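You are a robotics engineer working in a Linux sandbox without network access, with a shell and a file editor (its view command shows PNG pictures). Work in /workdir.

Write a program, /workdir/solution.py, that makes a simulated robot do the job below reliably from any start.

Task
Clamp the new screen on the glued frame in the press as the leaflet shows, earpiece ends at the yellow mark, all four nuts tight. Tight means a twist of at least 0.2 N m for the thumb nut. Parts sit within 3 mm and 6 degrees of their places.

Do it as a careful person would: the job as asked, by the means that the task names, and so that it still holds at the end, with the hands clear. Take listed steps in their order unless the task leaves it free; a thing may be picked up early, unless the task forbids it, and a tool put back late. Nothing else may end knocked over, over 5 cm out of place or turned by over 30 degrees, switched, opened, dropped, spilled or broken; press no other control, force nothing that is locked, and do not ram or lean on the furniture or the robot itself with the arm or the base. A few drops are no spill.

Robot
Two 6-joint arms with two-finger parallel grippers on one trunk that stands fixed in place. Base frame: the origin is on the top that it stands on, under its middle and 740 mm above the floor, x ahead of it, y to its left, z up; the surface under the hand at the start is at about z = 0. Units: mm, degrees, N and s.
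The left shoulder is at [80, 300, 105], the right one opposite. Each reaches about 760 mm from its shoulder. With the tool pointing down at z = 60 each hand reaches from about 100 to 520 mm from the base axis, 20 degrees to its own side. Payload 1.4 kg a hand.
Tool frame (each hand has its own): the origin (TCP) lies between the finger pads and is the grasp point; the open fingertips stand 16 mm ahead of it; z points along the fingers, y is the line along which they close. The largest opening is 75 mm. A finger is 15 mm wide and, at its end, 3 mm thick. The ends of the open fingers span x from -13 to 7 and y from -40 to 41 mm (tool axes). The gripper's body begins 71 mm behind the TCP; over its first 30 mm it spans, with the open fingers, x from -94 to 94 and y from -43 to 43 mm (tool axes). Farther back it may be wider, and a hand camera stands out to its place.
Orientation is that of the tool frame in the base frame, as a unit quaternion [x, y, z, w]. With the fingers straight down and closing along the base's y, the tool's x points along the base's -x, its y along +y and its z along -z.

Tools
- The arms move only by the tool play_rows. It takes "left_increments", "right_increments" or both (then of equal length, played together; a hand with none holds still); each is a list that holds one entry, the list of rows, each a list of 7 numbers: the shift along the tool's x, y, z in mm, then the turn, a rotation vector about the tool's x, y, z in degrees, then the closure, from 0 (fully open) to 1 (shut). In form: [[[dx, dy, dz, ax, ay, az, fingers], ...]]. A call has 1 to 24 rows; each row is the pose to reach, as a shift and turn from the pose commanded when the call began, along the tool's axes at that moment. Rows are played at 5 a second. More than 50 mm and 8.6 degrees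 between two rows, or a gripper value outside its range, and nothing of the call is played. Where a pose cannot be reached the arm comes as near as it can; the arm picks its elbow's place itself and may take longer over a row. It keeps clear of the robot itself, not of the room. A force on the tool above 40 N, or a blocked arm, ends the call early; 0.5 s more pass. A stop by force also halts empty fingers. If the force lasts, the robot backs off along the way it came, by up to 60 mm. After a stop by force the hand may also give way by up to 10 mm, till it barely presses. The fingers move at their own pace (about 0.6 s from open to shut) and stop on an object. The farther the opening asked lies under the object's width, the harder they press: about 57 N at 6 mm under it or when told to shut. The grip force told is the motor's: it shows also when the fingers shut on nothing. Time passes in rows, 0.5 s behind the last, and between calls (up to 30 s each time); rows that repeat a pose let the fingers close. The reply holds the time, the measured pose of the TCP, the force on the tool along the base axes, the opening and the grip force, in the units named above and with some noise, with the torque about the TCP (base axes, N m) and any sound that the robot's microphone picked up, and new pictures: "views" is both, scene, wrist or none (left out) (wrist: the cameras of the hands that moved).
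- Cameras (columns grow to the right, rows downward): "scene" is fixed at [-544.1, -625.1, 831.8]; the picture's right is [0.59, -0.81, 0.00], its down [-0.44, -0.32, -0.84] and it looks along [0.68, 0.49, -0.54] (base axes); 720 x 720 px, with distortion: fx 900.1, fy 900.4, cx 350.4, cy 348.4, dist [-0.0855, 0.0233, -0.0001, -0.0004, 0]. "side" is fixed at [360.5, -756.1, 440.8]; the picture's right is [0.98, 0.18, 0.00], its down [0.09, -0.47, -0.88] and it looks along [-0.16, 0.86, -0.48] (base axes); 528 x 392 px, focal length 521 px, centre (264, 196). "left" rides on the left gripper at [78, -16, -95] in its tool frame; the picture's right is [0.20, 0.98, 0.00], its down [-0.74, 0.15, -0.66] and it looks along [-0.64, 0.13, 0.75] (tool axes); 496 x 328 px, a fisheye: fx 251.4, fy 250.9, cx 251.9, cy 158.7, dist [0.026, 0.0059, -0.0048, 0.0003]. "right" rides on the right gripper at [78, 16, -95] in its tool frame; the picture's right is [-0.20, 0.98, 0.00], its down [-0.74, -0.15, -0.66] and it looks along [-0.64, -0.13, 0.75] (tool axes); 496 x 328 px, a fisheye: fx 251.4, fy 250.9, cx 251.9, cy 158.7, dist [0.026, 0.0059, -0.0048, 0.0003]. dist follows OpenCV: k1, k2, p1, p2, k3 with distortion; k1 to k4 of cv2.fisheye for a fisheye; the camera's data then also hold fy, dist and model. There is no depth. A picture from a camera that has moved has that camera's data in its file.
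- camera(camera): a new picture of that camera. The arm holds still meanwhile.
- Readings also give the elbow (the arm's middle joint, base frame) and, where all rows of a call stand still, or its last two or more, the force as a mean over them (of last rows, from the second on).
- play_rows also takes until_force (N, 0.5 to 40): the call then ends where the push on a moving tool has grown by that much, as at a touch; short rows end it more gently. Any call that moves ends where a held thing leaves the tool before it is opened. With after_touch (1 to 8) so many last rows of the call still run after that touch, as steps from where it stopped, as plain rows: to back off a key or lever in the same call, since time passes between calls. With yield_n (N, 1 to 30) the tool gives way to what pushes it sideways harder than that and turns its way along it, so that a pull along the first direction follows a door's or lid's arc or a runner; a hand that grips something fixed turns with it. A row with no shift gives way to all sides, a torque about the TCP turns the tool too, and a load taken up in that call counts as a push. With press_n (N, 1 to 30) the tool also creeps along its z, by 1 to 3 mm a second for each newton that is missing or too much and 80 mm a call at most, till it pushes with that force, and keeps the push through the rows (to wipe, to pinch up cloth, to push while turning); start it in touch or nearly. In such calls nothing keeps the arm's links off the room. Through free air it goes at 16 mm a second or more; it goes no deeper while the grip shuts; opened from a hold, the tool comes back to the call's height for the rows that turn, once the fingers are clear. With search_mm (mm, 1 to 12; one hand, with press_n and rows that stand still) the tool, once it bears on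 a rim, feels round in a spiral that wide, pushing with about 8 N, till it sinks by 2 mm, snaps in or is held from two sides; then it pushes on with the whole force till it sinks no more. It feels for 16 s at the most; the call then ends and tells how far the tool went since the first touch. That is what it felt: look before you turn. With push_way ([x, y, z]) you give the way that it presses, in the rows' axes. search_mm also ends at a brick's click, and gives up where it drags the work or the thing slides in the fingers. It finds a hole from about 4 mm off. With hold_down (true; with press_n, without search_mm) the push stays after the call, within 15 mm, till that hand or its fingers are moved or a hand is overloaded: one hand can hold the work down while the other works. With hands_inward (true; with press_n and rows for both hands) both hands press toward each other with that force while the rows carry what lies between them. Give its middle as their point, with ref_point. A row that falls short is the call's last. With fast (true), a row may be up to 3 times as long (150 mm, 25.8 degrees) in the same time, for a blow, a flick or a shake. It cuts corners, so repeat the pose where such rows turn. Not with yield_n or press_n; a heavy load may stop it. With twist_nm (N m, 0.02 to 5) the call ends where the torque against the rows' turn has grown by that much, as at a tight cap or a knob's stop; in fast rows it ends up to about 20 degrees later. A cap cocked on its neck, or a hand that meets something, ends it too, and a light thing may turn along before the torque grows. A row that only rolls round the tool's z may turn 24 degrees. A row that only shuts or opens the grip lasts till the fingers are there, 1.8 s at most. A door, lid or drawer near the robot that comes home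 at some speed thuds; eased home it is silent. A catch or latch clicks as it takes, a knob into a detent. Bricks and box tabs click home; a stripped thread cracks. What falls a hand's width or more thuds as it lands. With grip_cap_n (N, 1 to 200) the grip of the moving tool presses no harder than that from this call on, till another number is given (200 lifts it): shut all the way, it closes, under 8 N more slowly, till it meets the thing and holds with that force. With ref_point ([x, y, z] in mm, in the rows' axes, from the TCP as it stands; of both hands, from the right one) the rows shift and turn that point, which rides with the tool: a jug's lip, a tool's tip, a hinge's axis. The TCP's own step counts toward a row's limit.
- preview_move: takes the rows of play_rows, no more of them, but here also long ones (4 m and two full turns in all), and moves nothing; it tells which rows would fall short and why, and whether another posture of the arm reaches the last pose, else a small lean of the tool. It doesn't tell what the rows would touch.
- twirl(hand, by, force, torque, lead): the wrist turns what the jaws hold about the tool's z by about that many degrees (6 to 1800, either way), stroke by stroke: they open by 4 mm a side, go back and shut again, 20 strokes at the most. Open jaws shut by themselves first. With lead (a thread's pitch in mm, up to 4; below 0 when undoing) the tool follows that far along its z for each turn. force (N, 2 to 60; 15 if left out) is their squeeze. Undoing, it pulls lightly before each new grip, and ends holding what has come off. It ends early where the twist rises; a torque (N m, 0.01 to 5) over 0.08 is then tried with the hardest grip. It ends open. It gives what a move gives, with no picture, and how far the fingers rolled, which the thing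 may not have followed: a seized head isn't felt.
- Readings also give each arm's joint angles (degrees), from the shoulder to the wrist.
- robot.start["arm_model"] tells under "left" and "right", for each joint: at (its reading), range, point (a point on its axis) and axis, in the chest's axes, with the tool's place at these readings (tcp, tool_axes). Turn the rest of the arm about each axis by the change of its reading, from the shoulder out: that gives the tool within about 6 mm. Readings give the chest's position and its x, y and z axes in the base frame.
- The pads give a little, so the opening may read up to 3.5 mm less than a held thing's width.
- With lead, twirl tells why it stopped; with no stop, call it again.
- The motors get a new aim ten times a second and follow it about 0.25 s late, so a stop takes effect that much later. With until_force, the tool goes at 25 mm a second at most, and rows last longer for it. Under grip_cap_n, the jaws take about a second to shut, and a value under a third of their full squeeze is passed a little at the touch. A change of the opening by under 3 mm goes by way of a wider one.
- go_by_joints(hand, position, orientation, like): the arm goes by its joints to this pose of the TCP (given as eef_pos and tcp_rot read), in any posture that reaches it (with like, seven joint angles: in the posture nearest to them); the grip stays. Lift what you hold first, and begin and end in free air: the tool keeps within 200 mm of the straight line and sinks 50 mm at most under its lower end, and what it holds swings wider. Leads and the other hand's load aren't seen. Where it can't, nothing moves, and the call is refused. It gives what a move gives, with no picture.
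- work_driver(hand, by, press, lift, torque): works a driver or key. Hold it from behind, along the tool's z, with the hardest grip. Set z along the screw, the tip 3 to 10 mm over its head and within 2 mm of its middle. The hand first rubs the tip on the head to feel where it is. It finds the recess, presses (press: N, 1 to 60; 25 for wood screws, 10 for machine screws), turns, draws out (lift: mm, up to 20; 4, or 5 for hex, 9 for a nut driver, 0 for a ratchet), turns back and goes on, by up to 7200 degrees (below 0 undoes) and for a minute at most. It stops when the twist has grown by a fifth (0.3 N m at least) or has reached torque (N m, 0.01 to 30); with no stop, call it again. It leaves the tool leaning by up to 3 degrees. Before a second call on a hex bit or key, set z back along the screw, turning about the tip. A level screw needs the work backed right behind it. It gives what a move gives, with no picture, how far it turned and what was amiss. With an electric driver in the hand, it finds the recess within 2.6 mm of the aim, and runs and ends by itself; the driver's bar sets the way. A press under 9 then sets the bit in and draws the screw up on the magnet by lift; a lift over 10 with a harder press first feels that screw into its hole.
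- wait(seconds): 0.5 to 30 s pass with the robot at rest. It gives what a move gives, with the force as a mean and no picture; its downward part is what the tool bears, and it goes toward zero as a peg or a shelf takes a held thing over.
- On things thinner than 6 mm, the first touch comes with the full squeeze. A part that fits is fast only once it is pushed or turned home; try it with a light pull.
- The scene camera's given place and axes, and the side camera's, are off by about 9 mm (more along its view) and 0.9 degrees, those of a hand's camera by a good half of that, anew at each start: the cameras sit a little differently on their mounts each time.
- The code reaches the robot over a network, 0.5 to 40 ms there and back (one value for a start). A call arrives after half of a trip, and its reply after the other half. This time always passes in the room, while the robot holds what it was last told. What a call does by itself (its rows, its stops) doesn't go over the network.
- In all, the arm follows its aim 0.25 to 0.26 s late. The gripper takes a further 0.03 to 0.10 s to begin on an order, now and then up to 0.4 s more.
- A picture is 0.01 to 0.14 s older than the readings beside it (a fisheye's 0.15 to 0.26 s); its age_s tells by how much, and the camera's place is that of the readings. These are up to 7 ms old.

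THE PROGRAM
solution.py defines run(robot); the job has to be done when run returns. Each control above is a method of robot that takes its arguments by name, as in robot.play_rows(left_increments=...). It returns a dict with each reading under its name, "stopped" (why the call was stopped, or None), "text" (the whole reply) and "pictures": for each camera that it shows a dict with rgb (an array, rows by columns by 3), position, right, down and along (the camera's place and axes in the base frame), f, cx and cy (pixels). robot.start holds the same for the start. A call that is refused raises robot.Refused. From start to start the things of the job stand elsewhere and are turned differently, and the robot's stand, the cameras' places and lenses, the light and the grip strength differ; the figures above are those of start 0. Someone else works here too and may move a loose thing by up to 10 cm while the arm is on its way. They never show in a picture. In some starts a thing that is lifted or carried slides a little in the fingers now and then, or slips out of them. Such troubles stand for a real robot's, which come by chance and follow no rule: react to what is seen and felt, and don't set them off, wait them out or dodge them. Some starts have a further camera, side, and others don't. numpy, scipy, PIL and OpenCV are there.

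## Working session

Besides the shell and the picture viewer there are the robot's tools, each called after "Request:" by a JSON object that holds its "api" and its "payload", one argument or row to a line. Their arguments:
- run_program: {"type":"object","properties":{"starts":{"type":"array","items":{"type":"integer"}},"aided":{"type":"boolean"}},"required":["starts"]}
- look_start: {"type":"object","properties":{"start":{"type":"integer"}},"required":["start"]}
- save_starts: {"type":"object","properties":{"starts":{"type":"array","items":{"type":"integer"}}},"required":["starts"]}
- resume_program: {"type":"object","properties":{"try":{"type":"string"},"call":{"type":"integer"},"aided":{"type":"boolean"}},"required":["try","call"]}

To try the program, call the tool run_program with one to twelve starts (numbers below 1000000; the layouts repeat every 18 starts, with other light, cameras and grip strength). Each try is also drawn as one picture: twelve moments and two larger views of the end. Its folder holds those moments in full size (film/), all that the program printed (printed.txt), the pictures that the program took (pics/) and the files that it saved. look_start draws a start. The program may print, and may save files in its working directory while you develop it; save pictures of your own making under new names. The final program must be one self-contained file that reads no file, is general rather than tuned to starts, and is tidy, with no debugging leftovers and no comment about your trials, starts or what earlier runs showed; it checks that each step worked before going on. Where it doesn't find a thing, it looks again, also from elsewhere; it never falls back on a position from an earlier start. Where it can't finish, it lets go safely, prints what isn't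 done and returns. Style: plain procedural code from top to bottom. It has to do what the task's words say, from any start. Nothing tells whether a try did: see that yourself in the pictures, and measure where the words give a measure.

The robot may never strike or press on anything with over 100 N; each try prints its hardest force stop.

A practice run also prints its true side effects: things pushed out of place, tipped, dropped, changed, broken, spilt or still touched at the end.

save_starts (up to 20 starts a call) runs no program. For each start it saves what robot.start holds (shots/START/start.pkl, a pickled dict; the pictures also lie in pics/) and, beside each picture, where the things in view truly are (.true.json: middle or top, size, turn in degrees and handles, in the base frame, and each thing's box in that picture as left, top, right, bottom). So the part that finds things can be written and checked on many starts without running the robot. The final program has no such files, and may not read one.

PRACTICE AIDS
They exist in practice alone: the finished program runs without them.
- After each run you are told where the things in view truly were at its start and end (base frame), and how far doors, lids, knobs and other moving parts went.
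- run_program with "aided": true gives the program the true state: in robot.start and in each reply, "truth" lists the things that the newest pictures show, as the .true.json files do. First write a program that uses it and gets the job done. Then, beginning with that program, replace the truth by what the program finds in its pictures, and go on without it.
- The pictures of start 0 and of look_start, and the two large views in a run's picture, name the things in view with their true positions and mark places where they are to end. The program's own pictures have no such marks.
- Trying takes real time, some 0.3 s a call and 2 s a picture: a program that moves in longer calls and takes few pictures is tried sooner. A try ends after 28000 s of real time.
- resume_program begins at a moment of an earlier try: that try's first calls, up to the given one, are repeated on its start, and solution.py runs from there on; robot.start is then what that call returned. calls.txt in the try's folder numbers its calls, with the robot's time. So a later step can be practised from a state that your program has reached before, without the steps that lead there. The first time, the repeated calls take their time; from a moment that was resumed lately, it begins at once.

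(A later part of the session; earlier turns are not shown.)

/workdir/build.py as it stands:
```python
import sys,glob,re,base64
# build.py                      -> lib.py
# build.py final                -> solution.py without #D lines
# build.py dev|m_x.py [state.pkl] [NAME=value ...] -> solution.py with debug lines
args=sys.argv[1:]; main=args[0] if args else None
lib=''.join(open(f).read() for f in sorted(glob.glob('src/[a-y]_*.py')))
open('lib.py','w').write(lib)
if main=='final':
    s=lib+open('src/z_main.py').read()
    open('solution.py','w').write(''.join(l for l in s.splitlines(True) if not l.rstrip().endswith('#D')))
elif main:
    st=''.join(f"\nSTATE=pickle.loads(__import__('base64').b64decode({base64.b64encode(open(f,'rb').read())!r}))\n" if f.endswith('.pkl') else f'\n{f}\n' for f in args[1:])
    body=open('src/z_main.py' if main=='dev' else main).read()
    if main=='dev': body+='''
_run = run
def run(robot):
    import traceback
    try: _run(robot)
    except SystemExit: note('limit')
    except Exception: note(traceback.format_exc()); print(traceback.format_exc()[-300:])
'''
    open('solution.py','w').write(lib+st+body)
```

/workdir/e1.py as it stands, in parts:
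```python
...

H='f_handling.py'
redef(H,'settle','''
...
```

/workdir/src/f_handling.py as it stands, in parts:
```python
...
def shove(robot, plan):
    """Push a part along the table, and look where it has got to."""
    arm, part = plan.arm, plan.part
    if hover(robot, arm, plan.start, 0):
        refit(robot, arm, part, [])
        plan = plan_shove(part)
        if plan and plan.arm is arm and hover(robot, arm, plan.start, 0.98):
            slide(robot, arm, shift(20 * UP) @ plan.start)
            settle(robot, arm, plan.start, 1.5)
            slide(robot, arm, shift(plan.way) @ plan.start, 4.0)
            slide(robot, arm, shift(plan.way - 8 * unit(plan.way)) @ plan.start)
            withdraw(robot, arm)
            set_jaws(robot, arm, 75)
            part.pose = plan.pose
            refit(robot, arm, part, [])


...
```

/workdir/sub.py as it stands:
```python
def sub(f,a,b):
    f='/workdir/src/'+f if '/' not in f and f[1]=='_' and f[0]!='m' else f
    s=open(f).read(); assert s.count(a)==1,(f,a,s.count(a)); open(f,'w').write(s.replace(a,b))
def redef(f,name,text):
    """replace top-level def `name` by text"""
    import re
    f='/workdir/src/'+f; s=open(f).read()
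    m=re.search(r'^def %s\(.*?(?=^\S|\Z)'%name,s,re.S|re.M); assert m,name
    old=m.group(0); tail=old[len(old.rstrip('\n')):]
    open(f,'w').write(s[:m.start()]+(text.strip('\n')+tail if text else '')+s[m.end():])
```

```bash
cd /workdir && python - <<'EOF'
from sub import *
sub('f_handling.py',"plan.start, 0.98)","plan.start, 1)")
EOF
python build.py dev LIMIT=3300 && python -m pyflakes solution.py 2>&1 | head; python -c "import ast;ast.parse(open('solution.py').read())"; sed -n '/^def take(/,/^def in_hand/p' src/f_handling.py; sed -n '/^def place/,$p' src/f_handling.py; ls runs/ | tail -3; df -h . | tail -1
```

```text
python3.13: No module named pyflakes
def take(robot, plan):
    """Look at a part from close by, plan anew by that look, grasp it and lift it. Gives the plan followed, or None."""
    arm, part, kind, views = plan.arm, plan.part, plan.part.kind, []
    while not views or np.abs(raised(arm, joints_for(arm, plan.pose @ plan.grasp), HOVER) - arm.joints).max() > 0.25:
        if len(views) > 3 or not hover(robot, arm, plan.pose @ plan.grasp, closure_for(plan.opening)):
            return None
        refit(robot, arm, part, views)
        allowance, plan = plan.cost + 3, plan_move(part, [arm])
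        if not plan or plan.cost > allowance:
            return None
    tool = plan.pose @ plan.grasp
    if not within_reach(robot, arm, way_down(arm, joints_for(arm, tool))):
        return shun(arm, tool, 12)
    arm.closure = closure_for(plan.opening)
    slide(robot, arm, shift(20 * UP) @ tool)
    settle(robot, arm, tool, 1.3)
    before = inverse(tool_pose(arm)) @ plan.pose
    set_jaws(robot, arm, 0)
    note('  grip', arm.opening, arm.force, plan.opening, 'tilt', np.degrees(np.arccos(-tool[2, 2])), plan.direct, plan.cost)  #D
    if not grips(arm, kind):
        set_jaws(robot, arm, plan.opening)
        shun(arm, tool, 1)
        raise Setback(f'the fingers missed the {kind.name}')
    TABLE.loose.remove(part)
    arm.held = Record(kind=kind, pose=squared(kind, before), origin=plan.pose)
    withdraw(robot, arm)
    observe(robot, arm)
    return plan


def shove(robot, plan):
    """Push a part along the table, and look where it has got to."""
    arm, part = plan.arm, plan.part
    if hover(robot, arm, plan.start, 0):
        refit(robot, arm, part, [])
        plan = plan_shove(part)
        if plan and plan.arm is arm and hover(robot, arm, plan.start, 1):
            slide(robot, arm, shift(20 * UP) @ plan.start)
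            settle(robot, arm, plan.start, 1.5)
            slide(robot, arm, shift(plan.way) @ plan.start, 4.0)
            slide(robot, arm, shift(plan.way - 8 * unit(plan.way)) @ plan.start)
            withdraw(robot, arm)
            set_jaws(robot, arm, 75)
            part.pose = plan.pose
            refit(robot, arm, part, [])


def in_hand(part):
def place(robot, arm):
    """Put the held part in the press, trying other places and postures where one fails."""
    kind = arm.held.kind
    for _ in range(4):
        cost, goal, seat = best_seat(arm, kind, inverse(arm.held.pose), obstacle_maps())
        note('  goal', goal[:3, 3], cost)  #D
        if cost > 16:
            break
        if not hover(robot, arm, holding_at(arm, seat, 0)):
            continue
        observe(robot, arm)
        if seat_costs(arm, kind, seat[None], inverse(arm.held.pose), obstacle_maps())[0] > cost + 8:
            continue
        settle(robot, arm, holding_at(arm, seat, ENTRY[kind] + 14), 2.0)
        if (nestle(robot, arm, seat) if kind in (PAD, FRAME, SCREEN, PLATE)
                else insert(robot, arm, seat, thread_on if kind is NUT else push_home)):
            part = Record(kind=kind, pose=goal, turns=arm.held.turns if kind is NUT else 0)
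            let_go(robot, arm, 7)
            if not sits_at(kind, goal, [observe(robot, arm)]):
                raise Setback(f'the {kind.name} does not sit in its place')
            return TABLE.placed.append(part)
        withdraw(robot, arm, 30)
        shun(arm, holding_at(arm, seat, 0), 6)
    set_down(robot, arm)
018_start9
019_start14
019_start4
/dev/vda        252G  3.7G   78G   5% /
```

```bash
cd /workdir && cat > names.py <<'EOF'
import dis,builtins,types,importlib.util,sys
spec=importlib.util.spec_from_file_location('s','solution.py'); m=importlib.util.module_from_spec(spec); spec.loader.exec_module(m)
used=set()
def walk(c):
    for i in dis.get_instructions(c):
        if i.opname in('LOAD_GLOBAL','LOAD_NAME'):
            used.add(i.argval)
            if i.opname=='LOAD_GLOBAL' and not hasattr(m,i.argval) and not hasattr(builtins,i.argval): print('UNDEFINED',i.argval,c.co_name)
    for k in c.co_consts:
        if isinstance(k,types.CodeType): walk(k)
walk(compile(open('solution.py').read(),'s','exec'))
print('unused',[n for n in vars(m) if n not in used and n[0]!='_'])
EOF
python names.py
```

```text
UNDEFINED STATE run
unused ['LIMIT']
```

Request:
{"api": "run_program", "payload": {
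  "starts": [1,6,8,11,13,16,10,9,0,14,15,4],
  "aided": true
}}

```text
start 1: the program ran to its end; ended at 2083 s after 1183 calls; force stops 0; side effects: none; picture: runs/020_start1/film.png
truly, at the start (base frame, mm): bed pad middle [480.0, 305.0, 18.0], turned -90.0 degrees; glued frame middle [390.0, 305.0, 19.0], turned -90.0 degrees; new screen middle [300.0, 305.0, 17.0], turned -90.0 degrees; pressure plate middle [478.0, -115.0, 14.0], turned -90.0 degrees; stop peg middle [256.0, 16.0, 25.0], turned 66.0 degrees; stop peg middle [174.0, -46.0, 17.0], turned -38.0 degrees; stop peg middle [372.0, -271.0, 25.0], turned 37.0 degrees; stop peg middle [337.0, -349.0, 17.0], turned 22.0 degrees; stop peg middle [210.0, -219.0, 17.0], turned 74.0 degrees; stop peg middle [403.0, -354.0, 17.0], turned -125.0 degrees; clamp bar middle [390.0, 405.0, 13.0], turned -90.0 degrees; clamp bar middle [390.0, 455.0, 13.0], turned -90.0 degrees; nylon spacer middle [469.0, -204.0, 13.0], turned -42.0 degrees; nylon spacer middle [317.0, 222.0, 13.0], turned -2.0 degrees; nylon spacer middle [459.0, -315.0, 5.0], turned 16.0 degrees; nylon spacer middle [263.0, -221.0, 13.0], turned -151.0 degrees
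truly, at the end (base frame, mm): bed pad middle [390.0, 101.0, 26.0], turned 90.0 degrees; glued frame middle [390.0, 100.0, 33.0], turned -89.0 degrees; new screen middle [390.0, 100.0, 36.0], turned -89.0 degrees; pressure plate middle [390.0, 100.0, 44.0], turned -89.0 degrees; stop peg middle [390.0, 169.0, 31.0], turned 95.0 degrees; stop peg middle [389.0, 32.0, 31.0], turned -55.0 degrees; stop peg middle [426.0, 152.0, 31.0], turned 56.0 degrees; stop peg middle [426.0, 48.0, 31.0], turned 56.0 degrees; stop peg middle [354.0, 153.0, 31.0], turned -168.0 degrees; stop peg middle [354.0, 48.0, 31.0], turned -11.0 degrees; clamp bar middle [390.0, 139.0, 55.0], turned -90.0 degrees; clamp bar middle [390.0, 62.0, 55.0], turned -90.0 degrees; nylon spacer middle [442.0, 139.0, 64.0], turned 19.0 degrees; nylon spacer middle [338.0, 139.0, 64.0], turned -64.0 degrees; nylon spacer middle [441.0, 61.0, 64.0], turned 56.0 degrees; nylon spacer middle [338.0, 62.0, 64.0], turned -78.0 degrees
The screen is clamped and all four nuts are tight.

start 6: the program ran to its end; ended at 2726 s after 1534 calls; force stops 0; side effects: none; picture: runs/020_start6/film.png
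truly, at the start (base frame, mm): bed pad middle [480.0, 305.0, 18.0], turned -90.0 degrees; glued frame middle [390.0, 305.0, 19.0], turned -90.0 degrees; new screen middle [300.0, 305.0, 17.0], turned -90.0 degrees; pressure plate middle [494.0, -269.0, 14.0], turned -44.0 degrees; stop peg middle [208.0, 143.0, 17.0], turned -170.0 degrees; stop peg middle [263.0, -6.0, 25.0], turned -9.0 degrees; stop peg middle [297.0, -343.0, 17.0], turned 43.0 degrees; stop peg middle [334.0, -356.0, 17.0], turned -109.0 degrees; stop peg middle [406.0, -362.0, 17.0], turned 143.0 degrees; stop peg middle [375.0, -191.0, 25.0], turned -166.0 degrees; clamp bar middle [390.0, 405.0, 13.0], turned -90.0 degrees; clamp bar middle [390.0, 455.0, 13.0], turned -90.0 degrees; nylon spacer middle [257.0, 94.0, 13.0], turned -83.0 degrees; nylon spacer middle [180.0, -15.0, 5.0], turned 159.0 degrees; nylon spacer middle [511.0, 0.0, 13.0], turned -76.0 degrees; nylon spacer middle [215.0, -231.0, 5.0], turned -131.0 degrees
truly, at the end (base frame, mm): bed pad middle [390.0, 99.0, 26.0], turned 90.0 degrees; glued frame middle [391.0, 100.0, 33.0], turned -90.0 degrees; new screen middle [390.0, 99.0, 36.0], turned -90.0 degrees; pressure plate middle [390.0, 99.0, 44.0], turned 90.0 degrees; stop peg middle [390.0, 169.0, 31.0], turned 88.0 degrees; stop peg middle [390.0, 31.0, 31.0], turned 11.0 degrees; stop peg middle [354.0, 48.0, 31.0], turned -169.0 degrees; stop peg middle [354.0, 152.0, 31.0], turned -49.0 degrees; stop peg middle [426.0, 48.0, 31.0], turned -177.0 degrees; stop peg middle [426.0, 152.0, 31.0], turned -151.0 degrees; clamp bar middle [389.0, 62.0, 55.0], turned -91.0 degrees; clamp bar middle [390.0, 138.0, 55.0], turned -91.0 degrees; nylon spacer middle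 [441.0, 61.0, 65.0], turned -164.0 degrees; nylon spacer middle [339.0, 139.0, 65.0], turned -12.0 degrees; nylon spacer middle [443.0, 138.0, 64.0], turned -96.0 degrees; thumb nut middle [338.0, 138.0, 76.0], turned -46.0 degrees
Setback: the left arm did not get through: stopped in row 9 (left hand): the held thing left the tool; the commanded pose is now the measured one.
Setback: something is in the way of the right hand.
Setback: the spacer is not where it was.
Setback: the left arm did not get through: stopped in row 15 (left hand): the held thing left the tool; the commanded pose is now the measured one.
The screen is clamped and all four nuts are tight.

start 8: the program ran to its end; ended at 2219 s after 1211 calls; force stops 0; side effects: none; picture: runs/020_start8/film.png
truly, at the start (base frame, mm): bed pad middle [480.0, 305.0, 18.0], turned -90.0 degrees; glued frame middle [390.0, 305.0, 19.0], turned -90.0 degrees; new screen middle [300.0, 305.0, 17.0], turned -90.0 degrees; pressure plate middle [474.0, -106.0, 14.0], turned -100.0 degrees; stop peg middle [297.0, 192.0, 25.0], turned -145.0 degrees; stop peg middle [483.0, 27.0, 25.0], turned -146.0 degrees; stop peg middle [246.0, 114.0, 17.0], turned 23.0 degrees; stop peg middle [205.0, 107.0, 17.0], turned 16.0 degrees; stop peg middle [378.0, -78.0, 25.0], turned 1.0 degrees; stop peg middle [227.0, -309.0, 17.0], turned 165.0 degrees; clamp bar middle [390.0, 405.0, 13.0], turned -90.0 degrees; clamp bar middle [502.0, 457.0, 13.0], turned 75.0 degrees; nylon spacer middle [172.0, -216.0, 5.0], turned 37.0 degrees; nylon spacer middle [574.0, -180.0, 5.0], turned -50.0 degrees; nylon spacer middle [299.0, 79.0, 13.0], turned 158.0 degrees; nylon spacer middle [299.0, -3.0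, 13.0], turned -176.0 degrees
truly, at the end (base frame, mm): bed pad middle [390.0, 100.0, 26.0], turned 90.0 degrees; glued frame middle [390.0, 99.0, 33.0], turned -90.0 degrees; new screen middle [390.0, 100.0, 36.0], turned -90.0 degrees; pressure plate middle [390.0, 99.0, 44.0], turned -90.0 degrees; stop peg middle [354.0, 48.0, 31.0], turned -154.0 degrees; stop peg middle [426.0, 151.0, 31.0], turned 168.0 degrees; stop peg middle [389.0, 31.0, 31.0], turned -11.0 degrees; stop peg middle [390.0, 169.0, 31.0], turned -7.0 degrees; stop peg middle [355.0, 152.0, 31.0], turned -146.0 degrees; stop peg middle [426.0, 48.0, 31.0], turned 101.0 degrees; clamp bar middle [390.0, 137.0, 55.0], turned -90.0 degrees; clamp bar middle [390.0, 62.0, 55.0], turned 90.0 degrees; nylon spacer middle [441.0, 61.0, 64.0], turned 82.0 degrees; nylon spacer middle [338.0, 62.0, 64.0], turned 7.0 degrees; nylon spacer middle [442.0, 138.0, 65.0], turned -177.0 degrees; nylon spacer middle [338.0, 137.0, 65.0], turned -145.0 degrees
Setback: the right arm did not get through: stopped in row 5 (right hand): the held thing left the tool; the commanded pose is now the measured one.
The screen is clamped and all four nuts are tight.

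start 11: the program ran to its end; ended at 2630 s after 1519 calls; force stops 0; side effects: none; picture: runs/020_start11/film.png
truly, at the start (base frame, mm): bed pad middle [480.0, 205.0, 18.0], turned -90.0 degrees; glued frame middle [390.0, 205.0, 19.0], turned -90.0 degrees; new screen middle [300.0, 205.0, 17.0], turned -90.0 degrees; pressure plate middle [520.0, -302.0, 14.0], turned 134.0 degrees; stop peg middle [293.0, -226.0, 25.0], turned -79.0 degrees; stop peg middle [383.0, -461.0, 17.0], turned -120.0 degrees; stop peg middle [192.0, -371.0, 17.0], turned -50.0 degrees; stop peg middle [503.0, -180.0, 25.0], turned -25.0 degrees; stop peg middle [293.0, -315.0, 25.0], turned 15.0 degrees; stop peg middle [364.0, -355.0, 25.0], turned 167.0 degrees; clamp bar middle [199.0, 47.0, 5.0], turned 5.0 degrees; clamp bar middle [299.0, 367.0, 13.0], turned -109.0 degrees; nylon spacer middle [482.0, 14.0, 13.0], turned -56.0 degrees; nylon spacer middle [209.0, -81.0, 5.0], turned -98.0 degrees; nylon spacer middle [269.0, -271.0, 13.0], turned 24.0 degrees; nylon spacer middle [255.0, -408.0, 5.0], turned -20.0 degrees
truly, at the end (base frame, mm): bed pad middle [390.0, 0.0, 26.0], turned -91.0 degrees; glued frame middle [390.0, -1.0, 33.0], turned -90.0 degrees; new screen middle [390.0, -1.0, 36.0], turned -90.0 degrees; pressure plate middle [390.0, 0.0, 44.0], turned -90.0 degrees; stop peg middle [390.0, -69.0, 31.0], turned -56.0 degrees; stop peg middle [354.0, 52.0, 31.0], turned -34.0 degrees; stop peg middle [425.0, -52.0, 31.0], turned -34.0 degrees; stop peg middle [426.0, 52.0, 31.0], turned -58.0 degrees; stop peg middle [354.0, -52.0, 31.0], turned 151.0 degrees; stop peg middle [390.0, 69.0, 31.0], turned -148.0 degrees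; clamp bar middle [390.0, 38.0, 55.0], turned 90.0 degrees; clamp bar middle [389.0, -38.0, 55.0], turned -91.0 degrees; nylon spacer middle [338.0, 39.0, 64.0], turned 124.0 degrees; nylon spacer middle [338.0, -39.0, 64.0], turned -82.0 degrees; nylon spacer middle [441.0, -39.0, 64.0], turned 22.0 degrees; nylon spacer middle [441.0, 39.0, 64.0], turned -13.0 degrees
Setback: the stop peg does not sit in its place.
Setback: the spacer is not where it was.
Setback: the thumb nut is not where it was.
The screen is clamped and all four nuts are tight.

start 13: the program ran to its end; ended at 2629 s after 1437 calls; force stops 0; side effects: none; picture: runs/020_start13/film.png
truly, at the start (base frame, mm): bed pad middle [480.0, 305.0, 18.0], turned -90.0 degrees; glued frame middle [390.0, 305.0, 19.0], turned -90.0 degrees; new screen middle [300.0, 305.0, 17.0], turned -90.0 degrees; pressure plate middle [478.0, -115.0, 14.0], turned -90.0 degrees; stop peg middle [122.0, -45.0, 17.0], turned -117.0 degrees; stop peg middle [190.0, 42.0, 17.0], turned 169.0 degrees; stop peg middle [514.0, 122.0, 25.0], turned 138.0 degrees; stop peg middle [420.0, -26.0, 26.0], turned 97.0 degrees; stop peg middle [311.0, -68.0, 25.0], turned 61.0 degrees; stop peg middle [206.0, -47.0, 17.0], turned 92.0 degrees; clamp bar middle [333.0, 408.0, 13.0], turned 101.0 degrees; clamp bar middle [390.0, 455.0, 13.0], turned -90.0 degrees; nylon spacer middle [511.0, -238.0, 13.0], turned -130.0 degrees; nylon spacer middle [369.0, -273.0, 13.0], turned -135.0 degrees; nylon spacer middle [470.0, -326.0, 5.0], turned -130.0 degrees; nylon spacer middle [257.0, -347.0, 5.0], turned -112.0 degrees
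truly, at the end (base frame, mm): bed pad middle [390.0, 99.0, 26.0], turned 90.0 degrees; glued frame middle [389.0, 102.0, 33.0], turned -90.0 degrees; new screen middle [389.0, 101.0, 36.0], turned -90.0 degrees; pressure plate middle [389.0, 99.0, 44.0], turned -90.0 degrees; stop peg middle [354.0, 48.0, 31.0], turned -144.0 degrees; stop peg middle [390.0, 170.0, 31.0], turned 169.0 degrees; stop peg middle [354.0, 153.0, 31.0], turned 56.0 degrees; stop peg middle [426.0, 49.0, 31.0], turned 143.0 degrees; stop peg middle [426.0, 153.0, 31.0], turned 34.0 degrees; stop peg middle [390.0, 31.0, 31.0], turned 124.0 degrees; clamp bar middle [390.0, 139.0, 55.0], turned 90.0 degrees; clamp bar middle [390.0, 62.0, 55.0], turned -91.0 degrees; nylon spacer middle [442.0, 139.0, 64.0], turned -101.0 degrees; nylon spacer middle [339.0, 62.0, 64.0], turned -76.0 degrees; nylon spacer middle [442.0, 62.0, 64.0], turned -98.0 degrees; nylon spacer middle [339.0, 139.0, 64.0], turned -74.0 degrees
Setback: the stop peg is not where it was.
Setback: the stop peg is not where it was.
Setback: the spacer is not where it was.
Setback: the spacer is not where it was.
The screen is clamped and all four nuts are tight.

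start 16: the program ran to its end; ended at 2584 s after 1479 calls; force stops 0; side effects: none; picture: runs/020_start16/film.png
truly, at the start (base frame, mm): bed pad middle [480.0, 155.0, 18.0], turned -90.0 degrees; glued frame middle [390.0, 155.0, 19.0], turned -90.0 degrees; new screen middle [300.0, 155.0, 17.0], turned -90.0 degrees; pressure plate middle [478.0, -265.0, 14.0], turned -90.0 degrees; stop peg middle [442.0, -504.0, 17.0], turned 158.0 degrees; stop peg middle [549.0, -339.0, 17.0], turned 55.0 degrees; stop peg middle [347.0, -209.0, 25.0], turned 0.0 degrees; stop peg middle [398.0, -437.0, 17.0], turned 80.0 degrees; stop peg middle [495.0, -159.0, 25.0], turned -39.0 degrees; stop peg middle [206.0, -325.0, 17.0], turned 112.0 degrees; clamp bar middle [390.0, 255.0, 13.0], turned -90.0 degrees; clamp bar middle [390.0, 305.0, 13.0], turned -90.0 degrees; nylon spacer middle [508.0, -98.0, 13.0], turned 0.0 degrees; nylon spacer middle [294.0, 60.0, 13.0], turned 130.0 degrees; nylon spacer middle [306.0, -465.0, 5.0], turned 90.0 degrees; nylon spacer middle [511.0, -412.0, 13.0], turned 5.0 degrees
truly, at the end (base frame, mm): bed pad middle [390.0, -50.0, 26.0], turned -90.0 degrees; glued frame middle [389.0, -50.0, 33.0], turned -88.0 degrees; new screen middle [389.0, -51.0, 36.0], turned -88.0 degrees; pressure plate middle [390.0, -50.0, 44.0], turned -90.0 degrees; stop peg middle [425.0, -102.0, 31.0], turned -123.0 degrees; stop peg middle [426.0, 2.0, 31.0], turned 12.0 degrees; stop peg middle [390.0, 18.0, 31.0], turned 124.0 degrees; stop peg middle [390.0, -119.0, 31.0], turned 146.0 degrees; stop peg middle [344.0, -22.0, 30.0], turned -1.0 degrees; stop peg middle [354.0, -102.0, 31.0], turned -169.0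 degrees; clamp bar middle [389.0, -88.0, 55.0], turned -90.0 degrees; clamp bar middle [389.0, -12.0, 55.0], turned -90.0 degrees; nylon spacer middle [442.0, -11.0, 64.0], turned 7.0 degrees; nylon spacer middle [338.0, -11.0, 64.0], turned 19.0 degrees; nylon spacer middle [338.0, -88.0, 64.0], turned 69.0 degrees; nylon spacer middle [441.0, -89.0, 64.0], turned 51.0 degrees
Setback: the right arm did not get through: stopped in row 10 (right hand): the held thing left the tool; the commanded pose is now the measured one.
The screen is clamped and all four nuts are tight.

start 10: the program ran to its end; ended at 1180 s after 646 calls; force stops 0; side effects: press bar is still touched; picture: runs/020_start10/film.png
truly, at the start (base frame, mm): bed pad middle [480.0, 155.0, 18.0], turned -90.0 degrees; glued frame middle [390.0, 155.0, 19.0], turned -90.0 degrees; new screen middle [300.0, 155.0, 17.0], turned -90.0 degrees; pressure plate middle [536.0, -347.0, 12.0], turned 85.0 degrees; stop peg middle [258.0, -347.0, 25.0], turned -96.0 degrees; stop peg middle [517.0, 71.0, 25.0], turned 161.0 degrees; stop peg middle [522.0, -207.0, 25.0], turned -29.0 degrees; stop peg middle [220.0, -39.0, 17.0], turned -129.0 degrees; stop peg middle [216.0, -71.0, 17.0], turned -139.0 degrees; stop peg middle [293.0, -183.0, 25.0], turned -15.0 degrees; clamp bar middle [390.0, 255.0, 13.0], turned -90.0 degrees; clamp bar middle [479.0, 321.0, 13.0], turned 75.0 degrees; nylon spacer middle [468.0, -487.0, 5.0], turned -143.0 degrees; nylon spacer middle [268.0, -80.0, 13.0], turned -86.0 degrees; nylon spacer middle [312.0, -229.0, 13.0], turned -38.0 degrees; nylon spacer middle [293.0, -323.0, 13.0], turned -37.0 degrees
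truly, at the end (base frame, mm): bed pad middle [389.0, -50.0, 27.0], turned -90.0 degrees; glued frame middle [390.0, -50.0, 33.0], turned -90.0 degrees; new screen middle [390.0, -50.0, 37.0], turned -90.0 degrees; pressure plate middle [390.0, -50.0, 45.0], turned 90.0 degrees; stop peg middle [354.0, 2.0, 31.0], turned 83.0 degrees; stop peg middle [426.0, 2.0, 31.0], turned -72.0 degrees; stop peg middle [410.0, 18.0, 30.0], turned -91.0 degrees; stop peg middle [354.0, -102.0, 31.0], turned 4.0 degrees; clamp bar middle [421.0, 59.0, 17.0], turned -129.0 degrees; clamp bar middle [478.0, 321.0, 54.0], turned 75.0 degrees; nylon spacer middle [468.0, -487.0, 5.0], turned -143.0 degrees; nylon spacer middle [268.0, -80.0, 13.0], turned -86.0 degrees; nylon spacer middle [312.0, -229.0, 13.0], turned -38.0 degrees; nylon spacer middle [293.0, -323.0, 13.0], turned -37.0 degrees; thumb nut middle [247.0, -195.0, 10.0], turned 54.0 degrees; thumb nut middle [242.0, -250.0, 13.0], turned -90.0 degrees
Setback: the left arm did not get through: stopped in row 8 (left hand): the held thing left the tool; the commanded pose is now the measured one.
Setback: the left arm did not get through: stopped in row 5 (left hand): the held thing left the tool; the commanded pose is now the measured one.
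Setback: the pressure plate is not where it was.
Setback: the pressure plate is not where it was.
Setback: the left arm did not get through: stopped in row 13 (left hand): the held thing left the tool; the commanded pose is now the measured one.
re=signature)
    raise LinAlgError("Matrix is not positive definite")
numpy.linalg.LinAlgError: Matrix is not positive definite

start 9: the program ran to its end; ended at 3212 s after 1816 calls; force stops 0; side effects: none; picture: runs/020_start9/film.png
truly, at the start (base frame, mm): bed pad middle [480.0, 305.0, 18.0], turned -90.0 degrees; glued frame middle [390.0, 305.0, 19.0], turned -90.0 degrees; new screen middle [300.0, 305.0, 17.0], turned -90.0 degrees; pressure plate middle [478.0, -115.0, 14.0], turned -90.0 degrees; stop peg middle [239.0, 47.0, 8.0], turned 55.0 degrees; stop peg middle [499.0, 68.0, 25.0], turned 162.0 degrees; stop peg middle [191.0, 156.0, 17.0], turned 15.0 degrees; stop peg middle [605.0, -146.0, 17.0], turned 86.0 degrees; stop peg middle [189.0, -214.0, 17.0], turned 20.0 degrees; stop peg middle [210.0, -297.0, 17.0], turned 132.0 degrees; clamp bar middle [390.0, 405.0, 13.0], turned -90.0 degrees; clamp bar middle [323.0, 484.0, 12.0], turned -97.0 degrees; nylon spacer middle [197.0, 6.0, 5.0], turned -35.0 degrees; nylon spacer middle [189.0, -54.0, 5.0], turned -155.0 degrees; nylon spacer middle [530.0, -308.0, 5.0], turned -93.0 degrees; nylon spacer middle [501.0, -212.0, 13.0], turned -141.0 degrees
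truly, at the end (base frame, mm): bed pad middle [390.0, 100.0, 26.0], turned 90.0 degrees; glued frame middle [389.0, 101.0, 33.0], turned -90.0 degrees; new screen middle [389.0, 101.0, 36.0], turned -90.0 degrees; pressure plate middle [389.0, 99.0, 44.0], turned -90.0 degrees; stop peg middle [390.0, 31.0, 31.0], turned -34.0 degrees; stop peg middle [391.0, 169.0, 31.0], turned 33.0 degrees; stop peg middle [355.0, 153.0, 31.0], turned 56.0 degrees; stop peg middle [426.0, 48.0, 31.0], turned 59.0 degrees; stop peg middle [354.0, 49.0, 31.0], turned -124.0 degrees; clamp bar middle [390.0, 137.0, 55.0], turned -90.0 degrees; clamp bar middle [389.0, 62.0, 55.0], turned -90.0 degrees; nylon spacer middle [339.0, 138.0, 64.0], turned -29.0 degrees; nylon spacer middle [338.0, 62.0, 64.0], turned -164.0 degrees; nylon spacer middle [442.0, 137.0, 64.0], turned -87.0 degrees; nylon spacer middle [441.0, 62.0, 64.0], turned -138.0 degrees; thumb nut middle [339.0, 139.0, 76.0], turned 110.0 degrees
Setback: the new screen does not sit in its place.
Setback: the spacer is not where it was.
Setback: the spacer is not where it was.
Setback: the spacer is not where it was.
Setback: the spacer is not where it was.
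Setback: the spacer is not where it was.
The nuts are not all tight.

start 0: the program ran to its end; ended at 2269 s after 1270 calls; force stops 0; side effects: none; picture: runs/020_start0/film.png
truly, at the start (base frame, mm): bed pad middle [480.0, 305.0, 18.0], turned -90.0 degrees; glued frame middle [390.0, 305.0, 19.0], turned -90.0 degrees; new screen middle [300.0, 305.0, 17.0], turned -90.0 degrees; pressure plate middle [478.0, -115.0, 14.0], turned -90.0 degrees; stop peg middle [337.0, -28.0, 25.0], turned -160.0 degrees; stop peg middle [351.0, -147.0, 25.0], turned -113.0 degrees; stop peg middle [208.0, 7.0, 17.0], turned 147.0 degrees; stop peg middle [517.0, -210.0, 25.0], turned 161.0 degrees; stop peg middle [178.0, -93.0, 17.0], turned 60.0 degrees; stop peg middle [263.0, -126.0, 25.0], turned 108.0 degrees; clamp bar middle [280.0, 395.0, 13.0], turned -88.0 degrees; clamp bar middle [307.0, 456.0, 13.0], turned 80.0 degrees; nylon spacer middle [480.0, -235.0, 13.0], turned -45.0 degrees; nylon spacer middle [273.0, -289.0, 5.0], turned 43.0 degrees; nylon spacer middle [269.0, -231.0, 13.0], turned -145.0 degrees; nylon spacer middle [398.0, -288.0, 8.0], turned -1.0 degrees
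truly, at the end (base frame, mm): bed pad middle [390.0, 100.0, 26.0], turned -90.0 degrees; glued frame middle [390.0, 101.0, 33.0], turned -90.0 degrees; new screen middle [390.0, 100.0, 36.0], turned -90.0 degrees; pressure plate middle [389.0, 100.0, 44.0], turned -90.0 degrees; stop peg middle [354.0, 48.0, 31.0], turned -79.0 degrees; stop peg middle [426.0, 49.0, 31.0], turned -79.0 degrees; stop peg middle [390.0, 169.0, 31.0], turned 156.0 degrees; stop peg middle [426.0, 153.0, 31.0], turned 118.0 degrees; stop peg middle [390.0, 32.0, 31.0], turned 34.0 degrees; stop peg middle [354.0, 153.0, 31.0], turned 56.0 degrees; clamp bar middle [390.0, 138.0, 55.0], turned -90.0 degrees; clamp bar middle [390.0, 62.0, 55.0], turned 89.0 degrees; nylon spacer middle [442.0, 137.0, 64.0], turned -38.0 degrees; nylon spacer middle [338.0, 138.0, 65.0], turned 47.0 degrees; nylon spacer middle [337.0, 63.0, 65.0], turned -84.0 degrees; nylon spacer middle [441.0, 62.0, 65.0], turned 131.0 degrees
Setback: the spacer does not sit in its place.
The screen is clamped and all four nuts are tight.

start 14: the program ran to its end; ended at 1156 s after 747 calls; force stops 0; side effects: none; picture: runs/020_start14/film.png
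truly, at the start (base frame, mm): bed pad middle [430.0, 255.0, 18.0], turned -90.0 degrees; glued frame middle [340.0, 255.0, 19.0], turned -90.0 degrees; new screen middle [250.0, 255.0, 17.0], turned -90.0 degrees; pressure plate middle [495.0, -208.0, 12.0], turned 4.0 degrees; stop peg middle [282.0, -104.0, 25.0], turned 50.0 degrees; stop peg middle [198.0, -318.0, 17.0], turned 28.0 degrees; stop peg middle [147.0, -304.0, 17.0], turned 82.0 degrees; stop peg middle [154.0, -177.0, 17.0], turned -148.0 degrees; stop peg middle [410.0, -296.0, 25.0], turned -23.0 degrees; stop peg middle [108.0, -210.0, 17.0], turned 131.0 degrees; clamp bar middle [309.0, 347.0, 13.0], turned -94.0 degrees; clamp bar middle [152.0, 252.0, 5.0], turned -22.0 degrees; nylon spacer middle [156.0, 62.0, 5.0], turned -58.0 degrees; nylon spacer middle [411.0, -384.0, 5.0], turned 154.0 degrees; nylon spacer middle [286.0, -164.0, 13.0], turned -113.0 degrees; nylon spacer middle [325.0, -263.0, 13.0], turned 125.0 degrees
truly, at the end (base frame, mm): bed pad middle [430.0, 255.0, 18.0], turned -90.0 degrees; glued frame middle [340.0, 255.0, 19.0], turned -90.0 degrees; new screen middle [250.0, 255.0, 17.0], turned -90.0 degrees; pressure plate middle [495.0, -208.0, 12.0], turned 4.0 degrees; stop peg middle [340.0, 118.0, 31.0], turned -152.0 degrees; stop peg middle [304.0, -2.0, 31.0], turned 124.0 degrees; stop peg middle [376.0, 102.0, 31.0], turned -77.0 degrees; stop peg middle [340.0, -19.0, 31.0], turned -107.0 degrees; stop peg middle [375.0, -2.0, 31.0], turned -83.0 degrees; stop peg middle [108.0, -210.0, 17.0], turned 131.0 degrees; clamp bar middle [309.0, 347.0, 13.0], turned -94.0 degrees; clamp bar middle [152.0, 252.0, 5.0], turned -22.0 degrees; nylon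 spacer middle [156.0, 62.0, 5.0], turned -58.0 degrees; nylon spacer middle [411.0, -384.0, 5.0], turned 154.0 degrees; nylon spacer middle [286.0, -164.0, 13.0], turned -113.0 degrees; nylon spacer middle [325.0, -263.0, 13.0], turned 125.0 degrees
Setback: the right arm did not get through: stopped in row 8 (right hand): the held thing left the tool; the commanded pose is now the measured one.
Setback: the right arm did not get through: out of reach.
Setback: the right arm did not get through: stopped in row 8 (right hand): the arm was blocked (arm near the robot's body); the commanded pose is now the measured one.
Setback: the right arm did not get through: stopped in row 9 (right hand): the arm was blocked (arm near the robot's body); the commanded pose is now the measured one.
Setback: the right arm did not get through: stopped in row 11 (right hand): the arm was blocked (arm near the robot's body); the commanded pose is now the measured one.
Setback: the right arm did not get through: stopped in row 8 (right hand): the arm was blocked (arm near the robot's body); the commanded pose is now the measured one.
Not in the press: 1 x stop peg, 1 x bed pad, 1 x glued frame, 1 x new screen, 1 x pressure plate, 2 x clamp bar, 4 x spacer, 4 x thumb nut.
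The nuts are not all tight.

start 15: the program ran to its end; ended at 2308 s after 1292 calls; force stops 0; side effects: none; picture: runs/020_start15/film.png
truly, at the start (base frame, mm): bed pad middle [430.0, 305.0, 18.0], turned -90.0 degrees; glued frame middle [340.0, 305.0, 19.0], turned -90.0 degrees; new screen middle [250.0, 305.0, 17.0], turned -90.0 degrees; pressure plate middle [476.0, -189.0, 14.0], turned 2.0 degrees; stop peg middle [155.0, 144.0, 17.0], turned -120.0 degrees; stop peg middle [355.0, -336.0, 17.0], turned 166.0 degrees; stop peg middle [245.0, -133.0, 25.0], turned 159.0 degrees; stop peg middle [301.0, -87.0, 25.0], turned -110.0 degrees; stop peg middle [470.0, 103.0, 25.0], turned -157.0 degrees; stop peg middle [354.0, -278.0, 25.0], turned -134.0 degrees; clamp bar middle [340.0, 405.0, 13.0], turned -90.0 degrees; clamp bar middle [340.0, 455.0, 13.0], turned -90.0 degrees; nylon spacer middle [145.0, -100.0, 5.0], turned 74.0 degrees; nylon spacer middle [300.0, -26.0, 13.0], turned -123.0 degrees; nylon spacer middle [410.0, -23.0, 13.0], turned 5.0 degrees; nylon spacer middle [155.0, -196.0, 5.0], turned -173.0 degrees
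truly, at the end (base frame, mm): bed pad middle [341.0, 100.0, 26.0], turned 90.0 degrees; glued frame middle [341.0, 100.0, 33.0], turned -90.0 degrees; new screen middle [341.0, 100.0, 36.0], turned -90.0 degrees; pressure plate middle [341.0, 99.0, 44.0], turned 90.0 degrees; stop peg middle [341.0, 168.0, 31.0], turned -127.0 degrees; stop peg middle [341.0, 31.0, 31.0], turned -146.0 degrees; stop peg middle [305.0, 48.0, 31.0], turned -56.0 degrees; stop peg middle [377.0, 152.0, 31.0], turned -12.0 degrees; stop peg middle [305.0, 152.0, 31.0], turned 101.0 degrees; stop peg middle [376.0, 48.0, 31.0], turned -87.0 degrees; clamp bar middle [341.0, 62.0, 55.0], turned -90.0 degrees; clamp bar middle [341.0, 138.0, 55.0], turned -90.0 degrees; nylon spacer middle [289.0, 138.0, 64.0], turned -176.0 degrees; nylon spacer middle [289.0, 62.0, 64.0], turned -59.0 degrees; nylon spacer middle [393.0, 139.0, 64.0], turned -60.0 degrees; nylon spacer middle [392.0, 61.0, 64.0], turned -41.0 degrees
Setback: the thumb nut does not sit in its place.
The screen is clamped and all four nuts are tight.

start 4: the program ran to its end; ended at 2262 s after 1254 calls; force stops 0; side effects: none; picture: runs/020_start4/film.png
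truly, at the start (base frame, mm): bed pad middle [430.0, 355.0, 18.0], turned -90.0 degrees; glued frame middle [340.0, 355.0, 19.0], turned -90.0 degrees; new screen middle [250.0, 355.0, 17.0], turned -90.0 degrees; pressure plate middle [435.0, -241.0, 13.0], turned 105.0 degrees; stop peg middle [68.0, -170.0, 17.0], turned 61.0 degrees; stop peg middle [167.0, 162.0, 17.0], turned -94.0 degrees; stop peg middle [180.0, 49.0, 6.0], turned 84.0 degrees; stop peg middle [191.0, -42.0, 17.0], turned 121.0 degrees; stop peg middle [348.0, -276.0, 17.0], turned -39.0 degrees; stop peg middle [132.0, -47.0, 17.0], turned -40.0 degrees; clamp bar middle [340.0, 455.0, 13.0], turned -90.0 degrees; clamp bar middle [340.0, 505.0, 13.0], turned -90.0 degrees; nylon spacer middle [196.0, -220.0, 5.0], turned 94.0 degrees; nylon spacer middle [327.0, 29.0, 13.0], turned -90.0 degrees; nylon spacer middle [193.0, -147.0, 7.0], turned 95.0 degrees; nylon spacer middle [258.0, -172.0, 13.0], turned -7.0 degrees
truly, at the end (base frame, mm): bed pad middle [340.0, 150.0, 26.0], turned 91.0 degrees; glued frame middle [340.0, 151.0, 33.0], turned -89.0 degrees; new screen middle [341.0, 151.0, 36.0], turned -89.0 degrees; pressure plate middle [340.0, 151.0, 44.0], turned -90.0 degrees; stop peg middle [376.0, 99.0, 31.0], turned -168.0 degrees; stop peg middle [340.0, 219.0, 31.0], turned -64.0 degrees; stop peg middle [340.0, 82.0, 31.0], turned -79.0 degrees; stop peg middle [304.0, 202.0, 31.0], turned 124.0 degrees; stop peg middle [303.0, 80.0, 30.0], turned 177.0 degrees; stop peg middle [377.0, 202.0, 31.0], turned -10.0 degrees; clamp bar middle [341.0, 188.0, 55.0], turned -90.0 degrees; clamp bar middle [340.0, 112.0, 55.0], turned -90.0 degrees; nylon spacer middle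 [392.0, 112.0, 65.0], turned 146.0 degrees; nylon spacer middle [392.0, 188.0, 65.0], turned -17.0 degrees; nylon spacer middle [288.0, 113.0, 64.0], turned -25.0 degrees; nylon spacer middle [289.0, 188.0, 64.0], turned 85.0 degrees
Setback: the thumb nut is not where it was.
The screen is clamped and all four nuts are tight.
```

```bash
cd /workdir && cat fin.py && python fin.py 020_start{1,6,8,11,13,16,10,9,0,15,4} 2>&1 | cut -c1-260
```

```text
from dv import *
import sys
# last known truth of things in the press, and the worst peg tilt per stage
def stages(d):
    out=[]; t=0
    for l in open(f'runs/{d}/notes.txt'):
        if l.startswith('== call'): t=float(l.split()[4])
        else:
            for k in KINDS:
                if l.startswith(k.name) and (not out or out[-1][1]!=k.name): out.append((t,k.name))
            if l.startswith('nut ') and out[-1][1]!='rounds': out.append((t,'rounds'))
    return out
for d in sys.argv[1:]:
    L,P=getlog(d); o=origin(d); S=stages(d); last={}; line=[]; k=0
    def show():
        return ' '.join(f"{last[('peg',i)][1]}" if ('peg',i) in last else '-' for i in range(6))
    for e in L:
        if e['tag']!='play' or not e.get('truth'): continue
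        while k<len(S) and e['t']>S[k][0]+25:
            if k>1: line.append(S[k-1][1].split()[-1][:5]+':'+show())
            k+=1
        for t in e['truth']:
            c=(np.array(t['centre'])-o).round().astype(int)
            if abs(c[0])<80 and abs(c[1])<110:
                if 'peg' in t['name']: last['peg',int(np.argmin(np.linalg.norm(np.array(HOLES)-c[:2],axis=1)))]=(c,t['tilt'])
                elif any(n in t['name'] for n in ('pad','frame','screen','plate')) and 'press' !=t['name'] : last[t['name']]=(c,t['tilt'],t['yaw'])
    print(d,' | '.join(line),'| end',show())
    print('    ',{n.split()[-1]:(v[0].tolist(),v[1],v[2]) for n,v in last.items() if isinstance(n,str)})
020_start1 pad:0 0 0 0 0 0 | frame:0 0 0 5 0 0 | scree:0 2 0 0 0 0 | plate:0 1 0 0 0 0 | bar:0 0 0 0 0 0 | space:0 0 0 0 0 0 | nut:0 0 0 0 0 0 | end 0 0 0 0 1 0
     {'pad': ([0, 1, 26], 0, 90.0), 'frame': ([0, 0, 33], 0, -89.0), 'screen': ([0, 0, 36], 0, -89.0), 'plate': ([0, 0, 44], 0, -89.0)}
020_start6 pad:0 0 0 0 0 0 | frame:0 0 0 0 0 0 | scree:0 0 0 0 0 0 | plate:0 0 0 0 0 0 | bar:0 0 0 0 0 0 | space:0 0 0 0 0 0 | nut:0 0 0 0 0 0 | end 0 0 0 0 0 0
     {'pad': ([0, -1, 26], 0, 90.0), 'frame': ([1, 0, 33], 0, -90.0), 'screen': ([0, -1, 36], 0, -90.0), 'plate': ([0, -1, 44], 0, 90.0)}
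020_start8 pad:0 0 0 0 0 0 | frame:0 0 0 1 0 13 | scree:0 0 0 1 0 13 | plate:0 0 0 2 0 0 | bar:0 0 0 2 0 0 | space:0 0 0 2 0 0 | nut:0 0 0 3 0 0 | end 0 0 0 0 0 0
     {'pad': ([0, 0, 26], 0, 90.0), 'frame': ([0, -1, 33], 0, -90.0), 'screen': ([0, 0, 36], 0, -90.0), 'plate': ([0, -1, 44], 0, -90.0)}
020_start11 pad:0 0 0 0 0 0 | frame:0 0 0 2 0 0 | scree:1 0 0 1 0 0 | plate:0 0 0 2 0 0 | bar:0 0 0 3 0 0 | space:0 0 0 2 0 0 | nut:0 0 0 0 0 0 | end 0 0 0 0 0 0
     {'pad': ([0, 0, 26], 0, -91.0), 'frame': ([0, -1, 33], 0, -90.0), 'screen': ([0, -1, 36], 0, -90.0), 'plate': ([0, 0, 44], 0, -90.0)}
020_start13 pad:0 0 0 0 0 0 | frame:0 0 0 0 0 0 | scree:0 0 0 0 0 1 | plate:0 0 0 4 0 1 | bar:0 0 0 3 0 0 | space:0 0 0 3 0 0 | nut:0 0 0 2 0 0 | end 0 0 0 2 1 0
     {'pad': ([0, -1, 26], 0, 90.0), 'frame': ([-1, 2, 33], 0, -90.0), 'screen': ([-1, 1, 36], 0, -90.0), 'plate': ([-1, -1, 44], 0, -90.0)}
020_start16 pad:0 0 0 0 0 0 | frame:0 0 0 5 9 0 | scree:0 0 0 0 90 0 | plate:0 0 1 0 90 0 | bar:0 0 0 0 90 0 | space:0 0 0 0 90 0 | nut:0 0 0 0 90 0 | end 0 0 0 0 90 0
     {'pad': ([0, 0, 26], 0, -90.0), 'frame': ([-1, 0, 33], 0, -88.0), 'screen': ([-1, -1, 36], 0, -88.0), 'plate': ([0, 0, 44], 0, -90.0)}
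020_start10 pad:0 0 0 0 0 0 | frame:0 0 0 5 0 0 | scree:0 0 0 5 0 0 | plate:0 90 90 1 0 0 | end 0 90 90 1 0 0
     {'pad': ([-1, 0, 27], 0, -90.0), 'frame': ([0, 0, 33], 0, -90.0), 'screen': ([0, 0, 37], 0, -90.0), 'plate': ([0, 0, 45], 0, 90.0)}
020_start9 pad:0 0 0 0 0 0 | frame:0 0 5 0 0 0 | scree:0 0 4 0 0 0 | plate:0 0 4 0 0 0 | bar:0 0 3 0 0 0 | space:0 0 3 0 0 0 | nut:0 0 0 0 0 0 | end 0 0 3 0 0 0
     {'pad': ([0, 0, 26], 0, 90.0), 'frame': ([-1, 1, 33], 0, -90.0), 'screen': ([-1, 1, 36], 0, -90.0), 'plate': ([-1, -1, 44], 0, -90.0)}
020_start0 pad:0 0 0 0 0 0 | frame:0 0 0 0 0 0 | scree:0 0 0 0 0 0 | plate:0 0 0 0 0 0 | bar:0 0 0 0 0 0 | space:0 0 0 0 0 0 | nut:0 0 0 0 0 0 | end 0 0 0 0 0 0
     {'pad': ([0, 0, 26], 0, -90.0), 'frame': ([0, 1, 33], 0, -90.0), 'screen': ([0, 0, 36], 0, -90.0), 'plate': ([-1, 0, 44], 0, -90.0)}
020_start15 pad:0 0 0 0 0 0 | frame:0 0 0 0 0 0 | scree:0 0 0 0 0 0 | plate:0 0 0 6 3 0 | bar:0 0 0 6 0 0 | space:0 0 0 6 0 1 | nut:0 0 0 0 0 0 | end 0 0 0 0 0 0
     {'pad': ([1, 0, 26], 0, 90.0), 'frame': ([1, 0, 33], 0, -90.0), 'screen': ([1, 0, 36], 0, -90.0), 'plate': ([1, -1, 44], 0, 90.0)}
020_start4 pad:0 0 0 0 0 0 | frame:0 0 0 0 0 0 | scree:0 1 0 0 6 90 | plate:0 0 0 0 3 90 | bar:0 0 0 0 2 90 | space:0 0 0 0 0 90 | nut:0 0 0 0 0 90 | end 0 1 0 0 0 90
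     {'pad': ([0, 0, 26], 0, 91.0), 'frame': ([0, 1, 33], 0, -89.0), 'screen': ([1, 1, 36], 0, -89.0), 'plate': ([0, 1, 44], 0, -90.0)}
```

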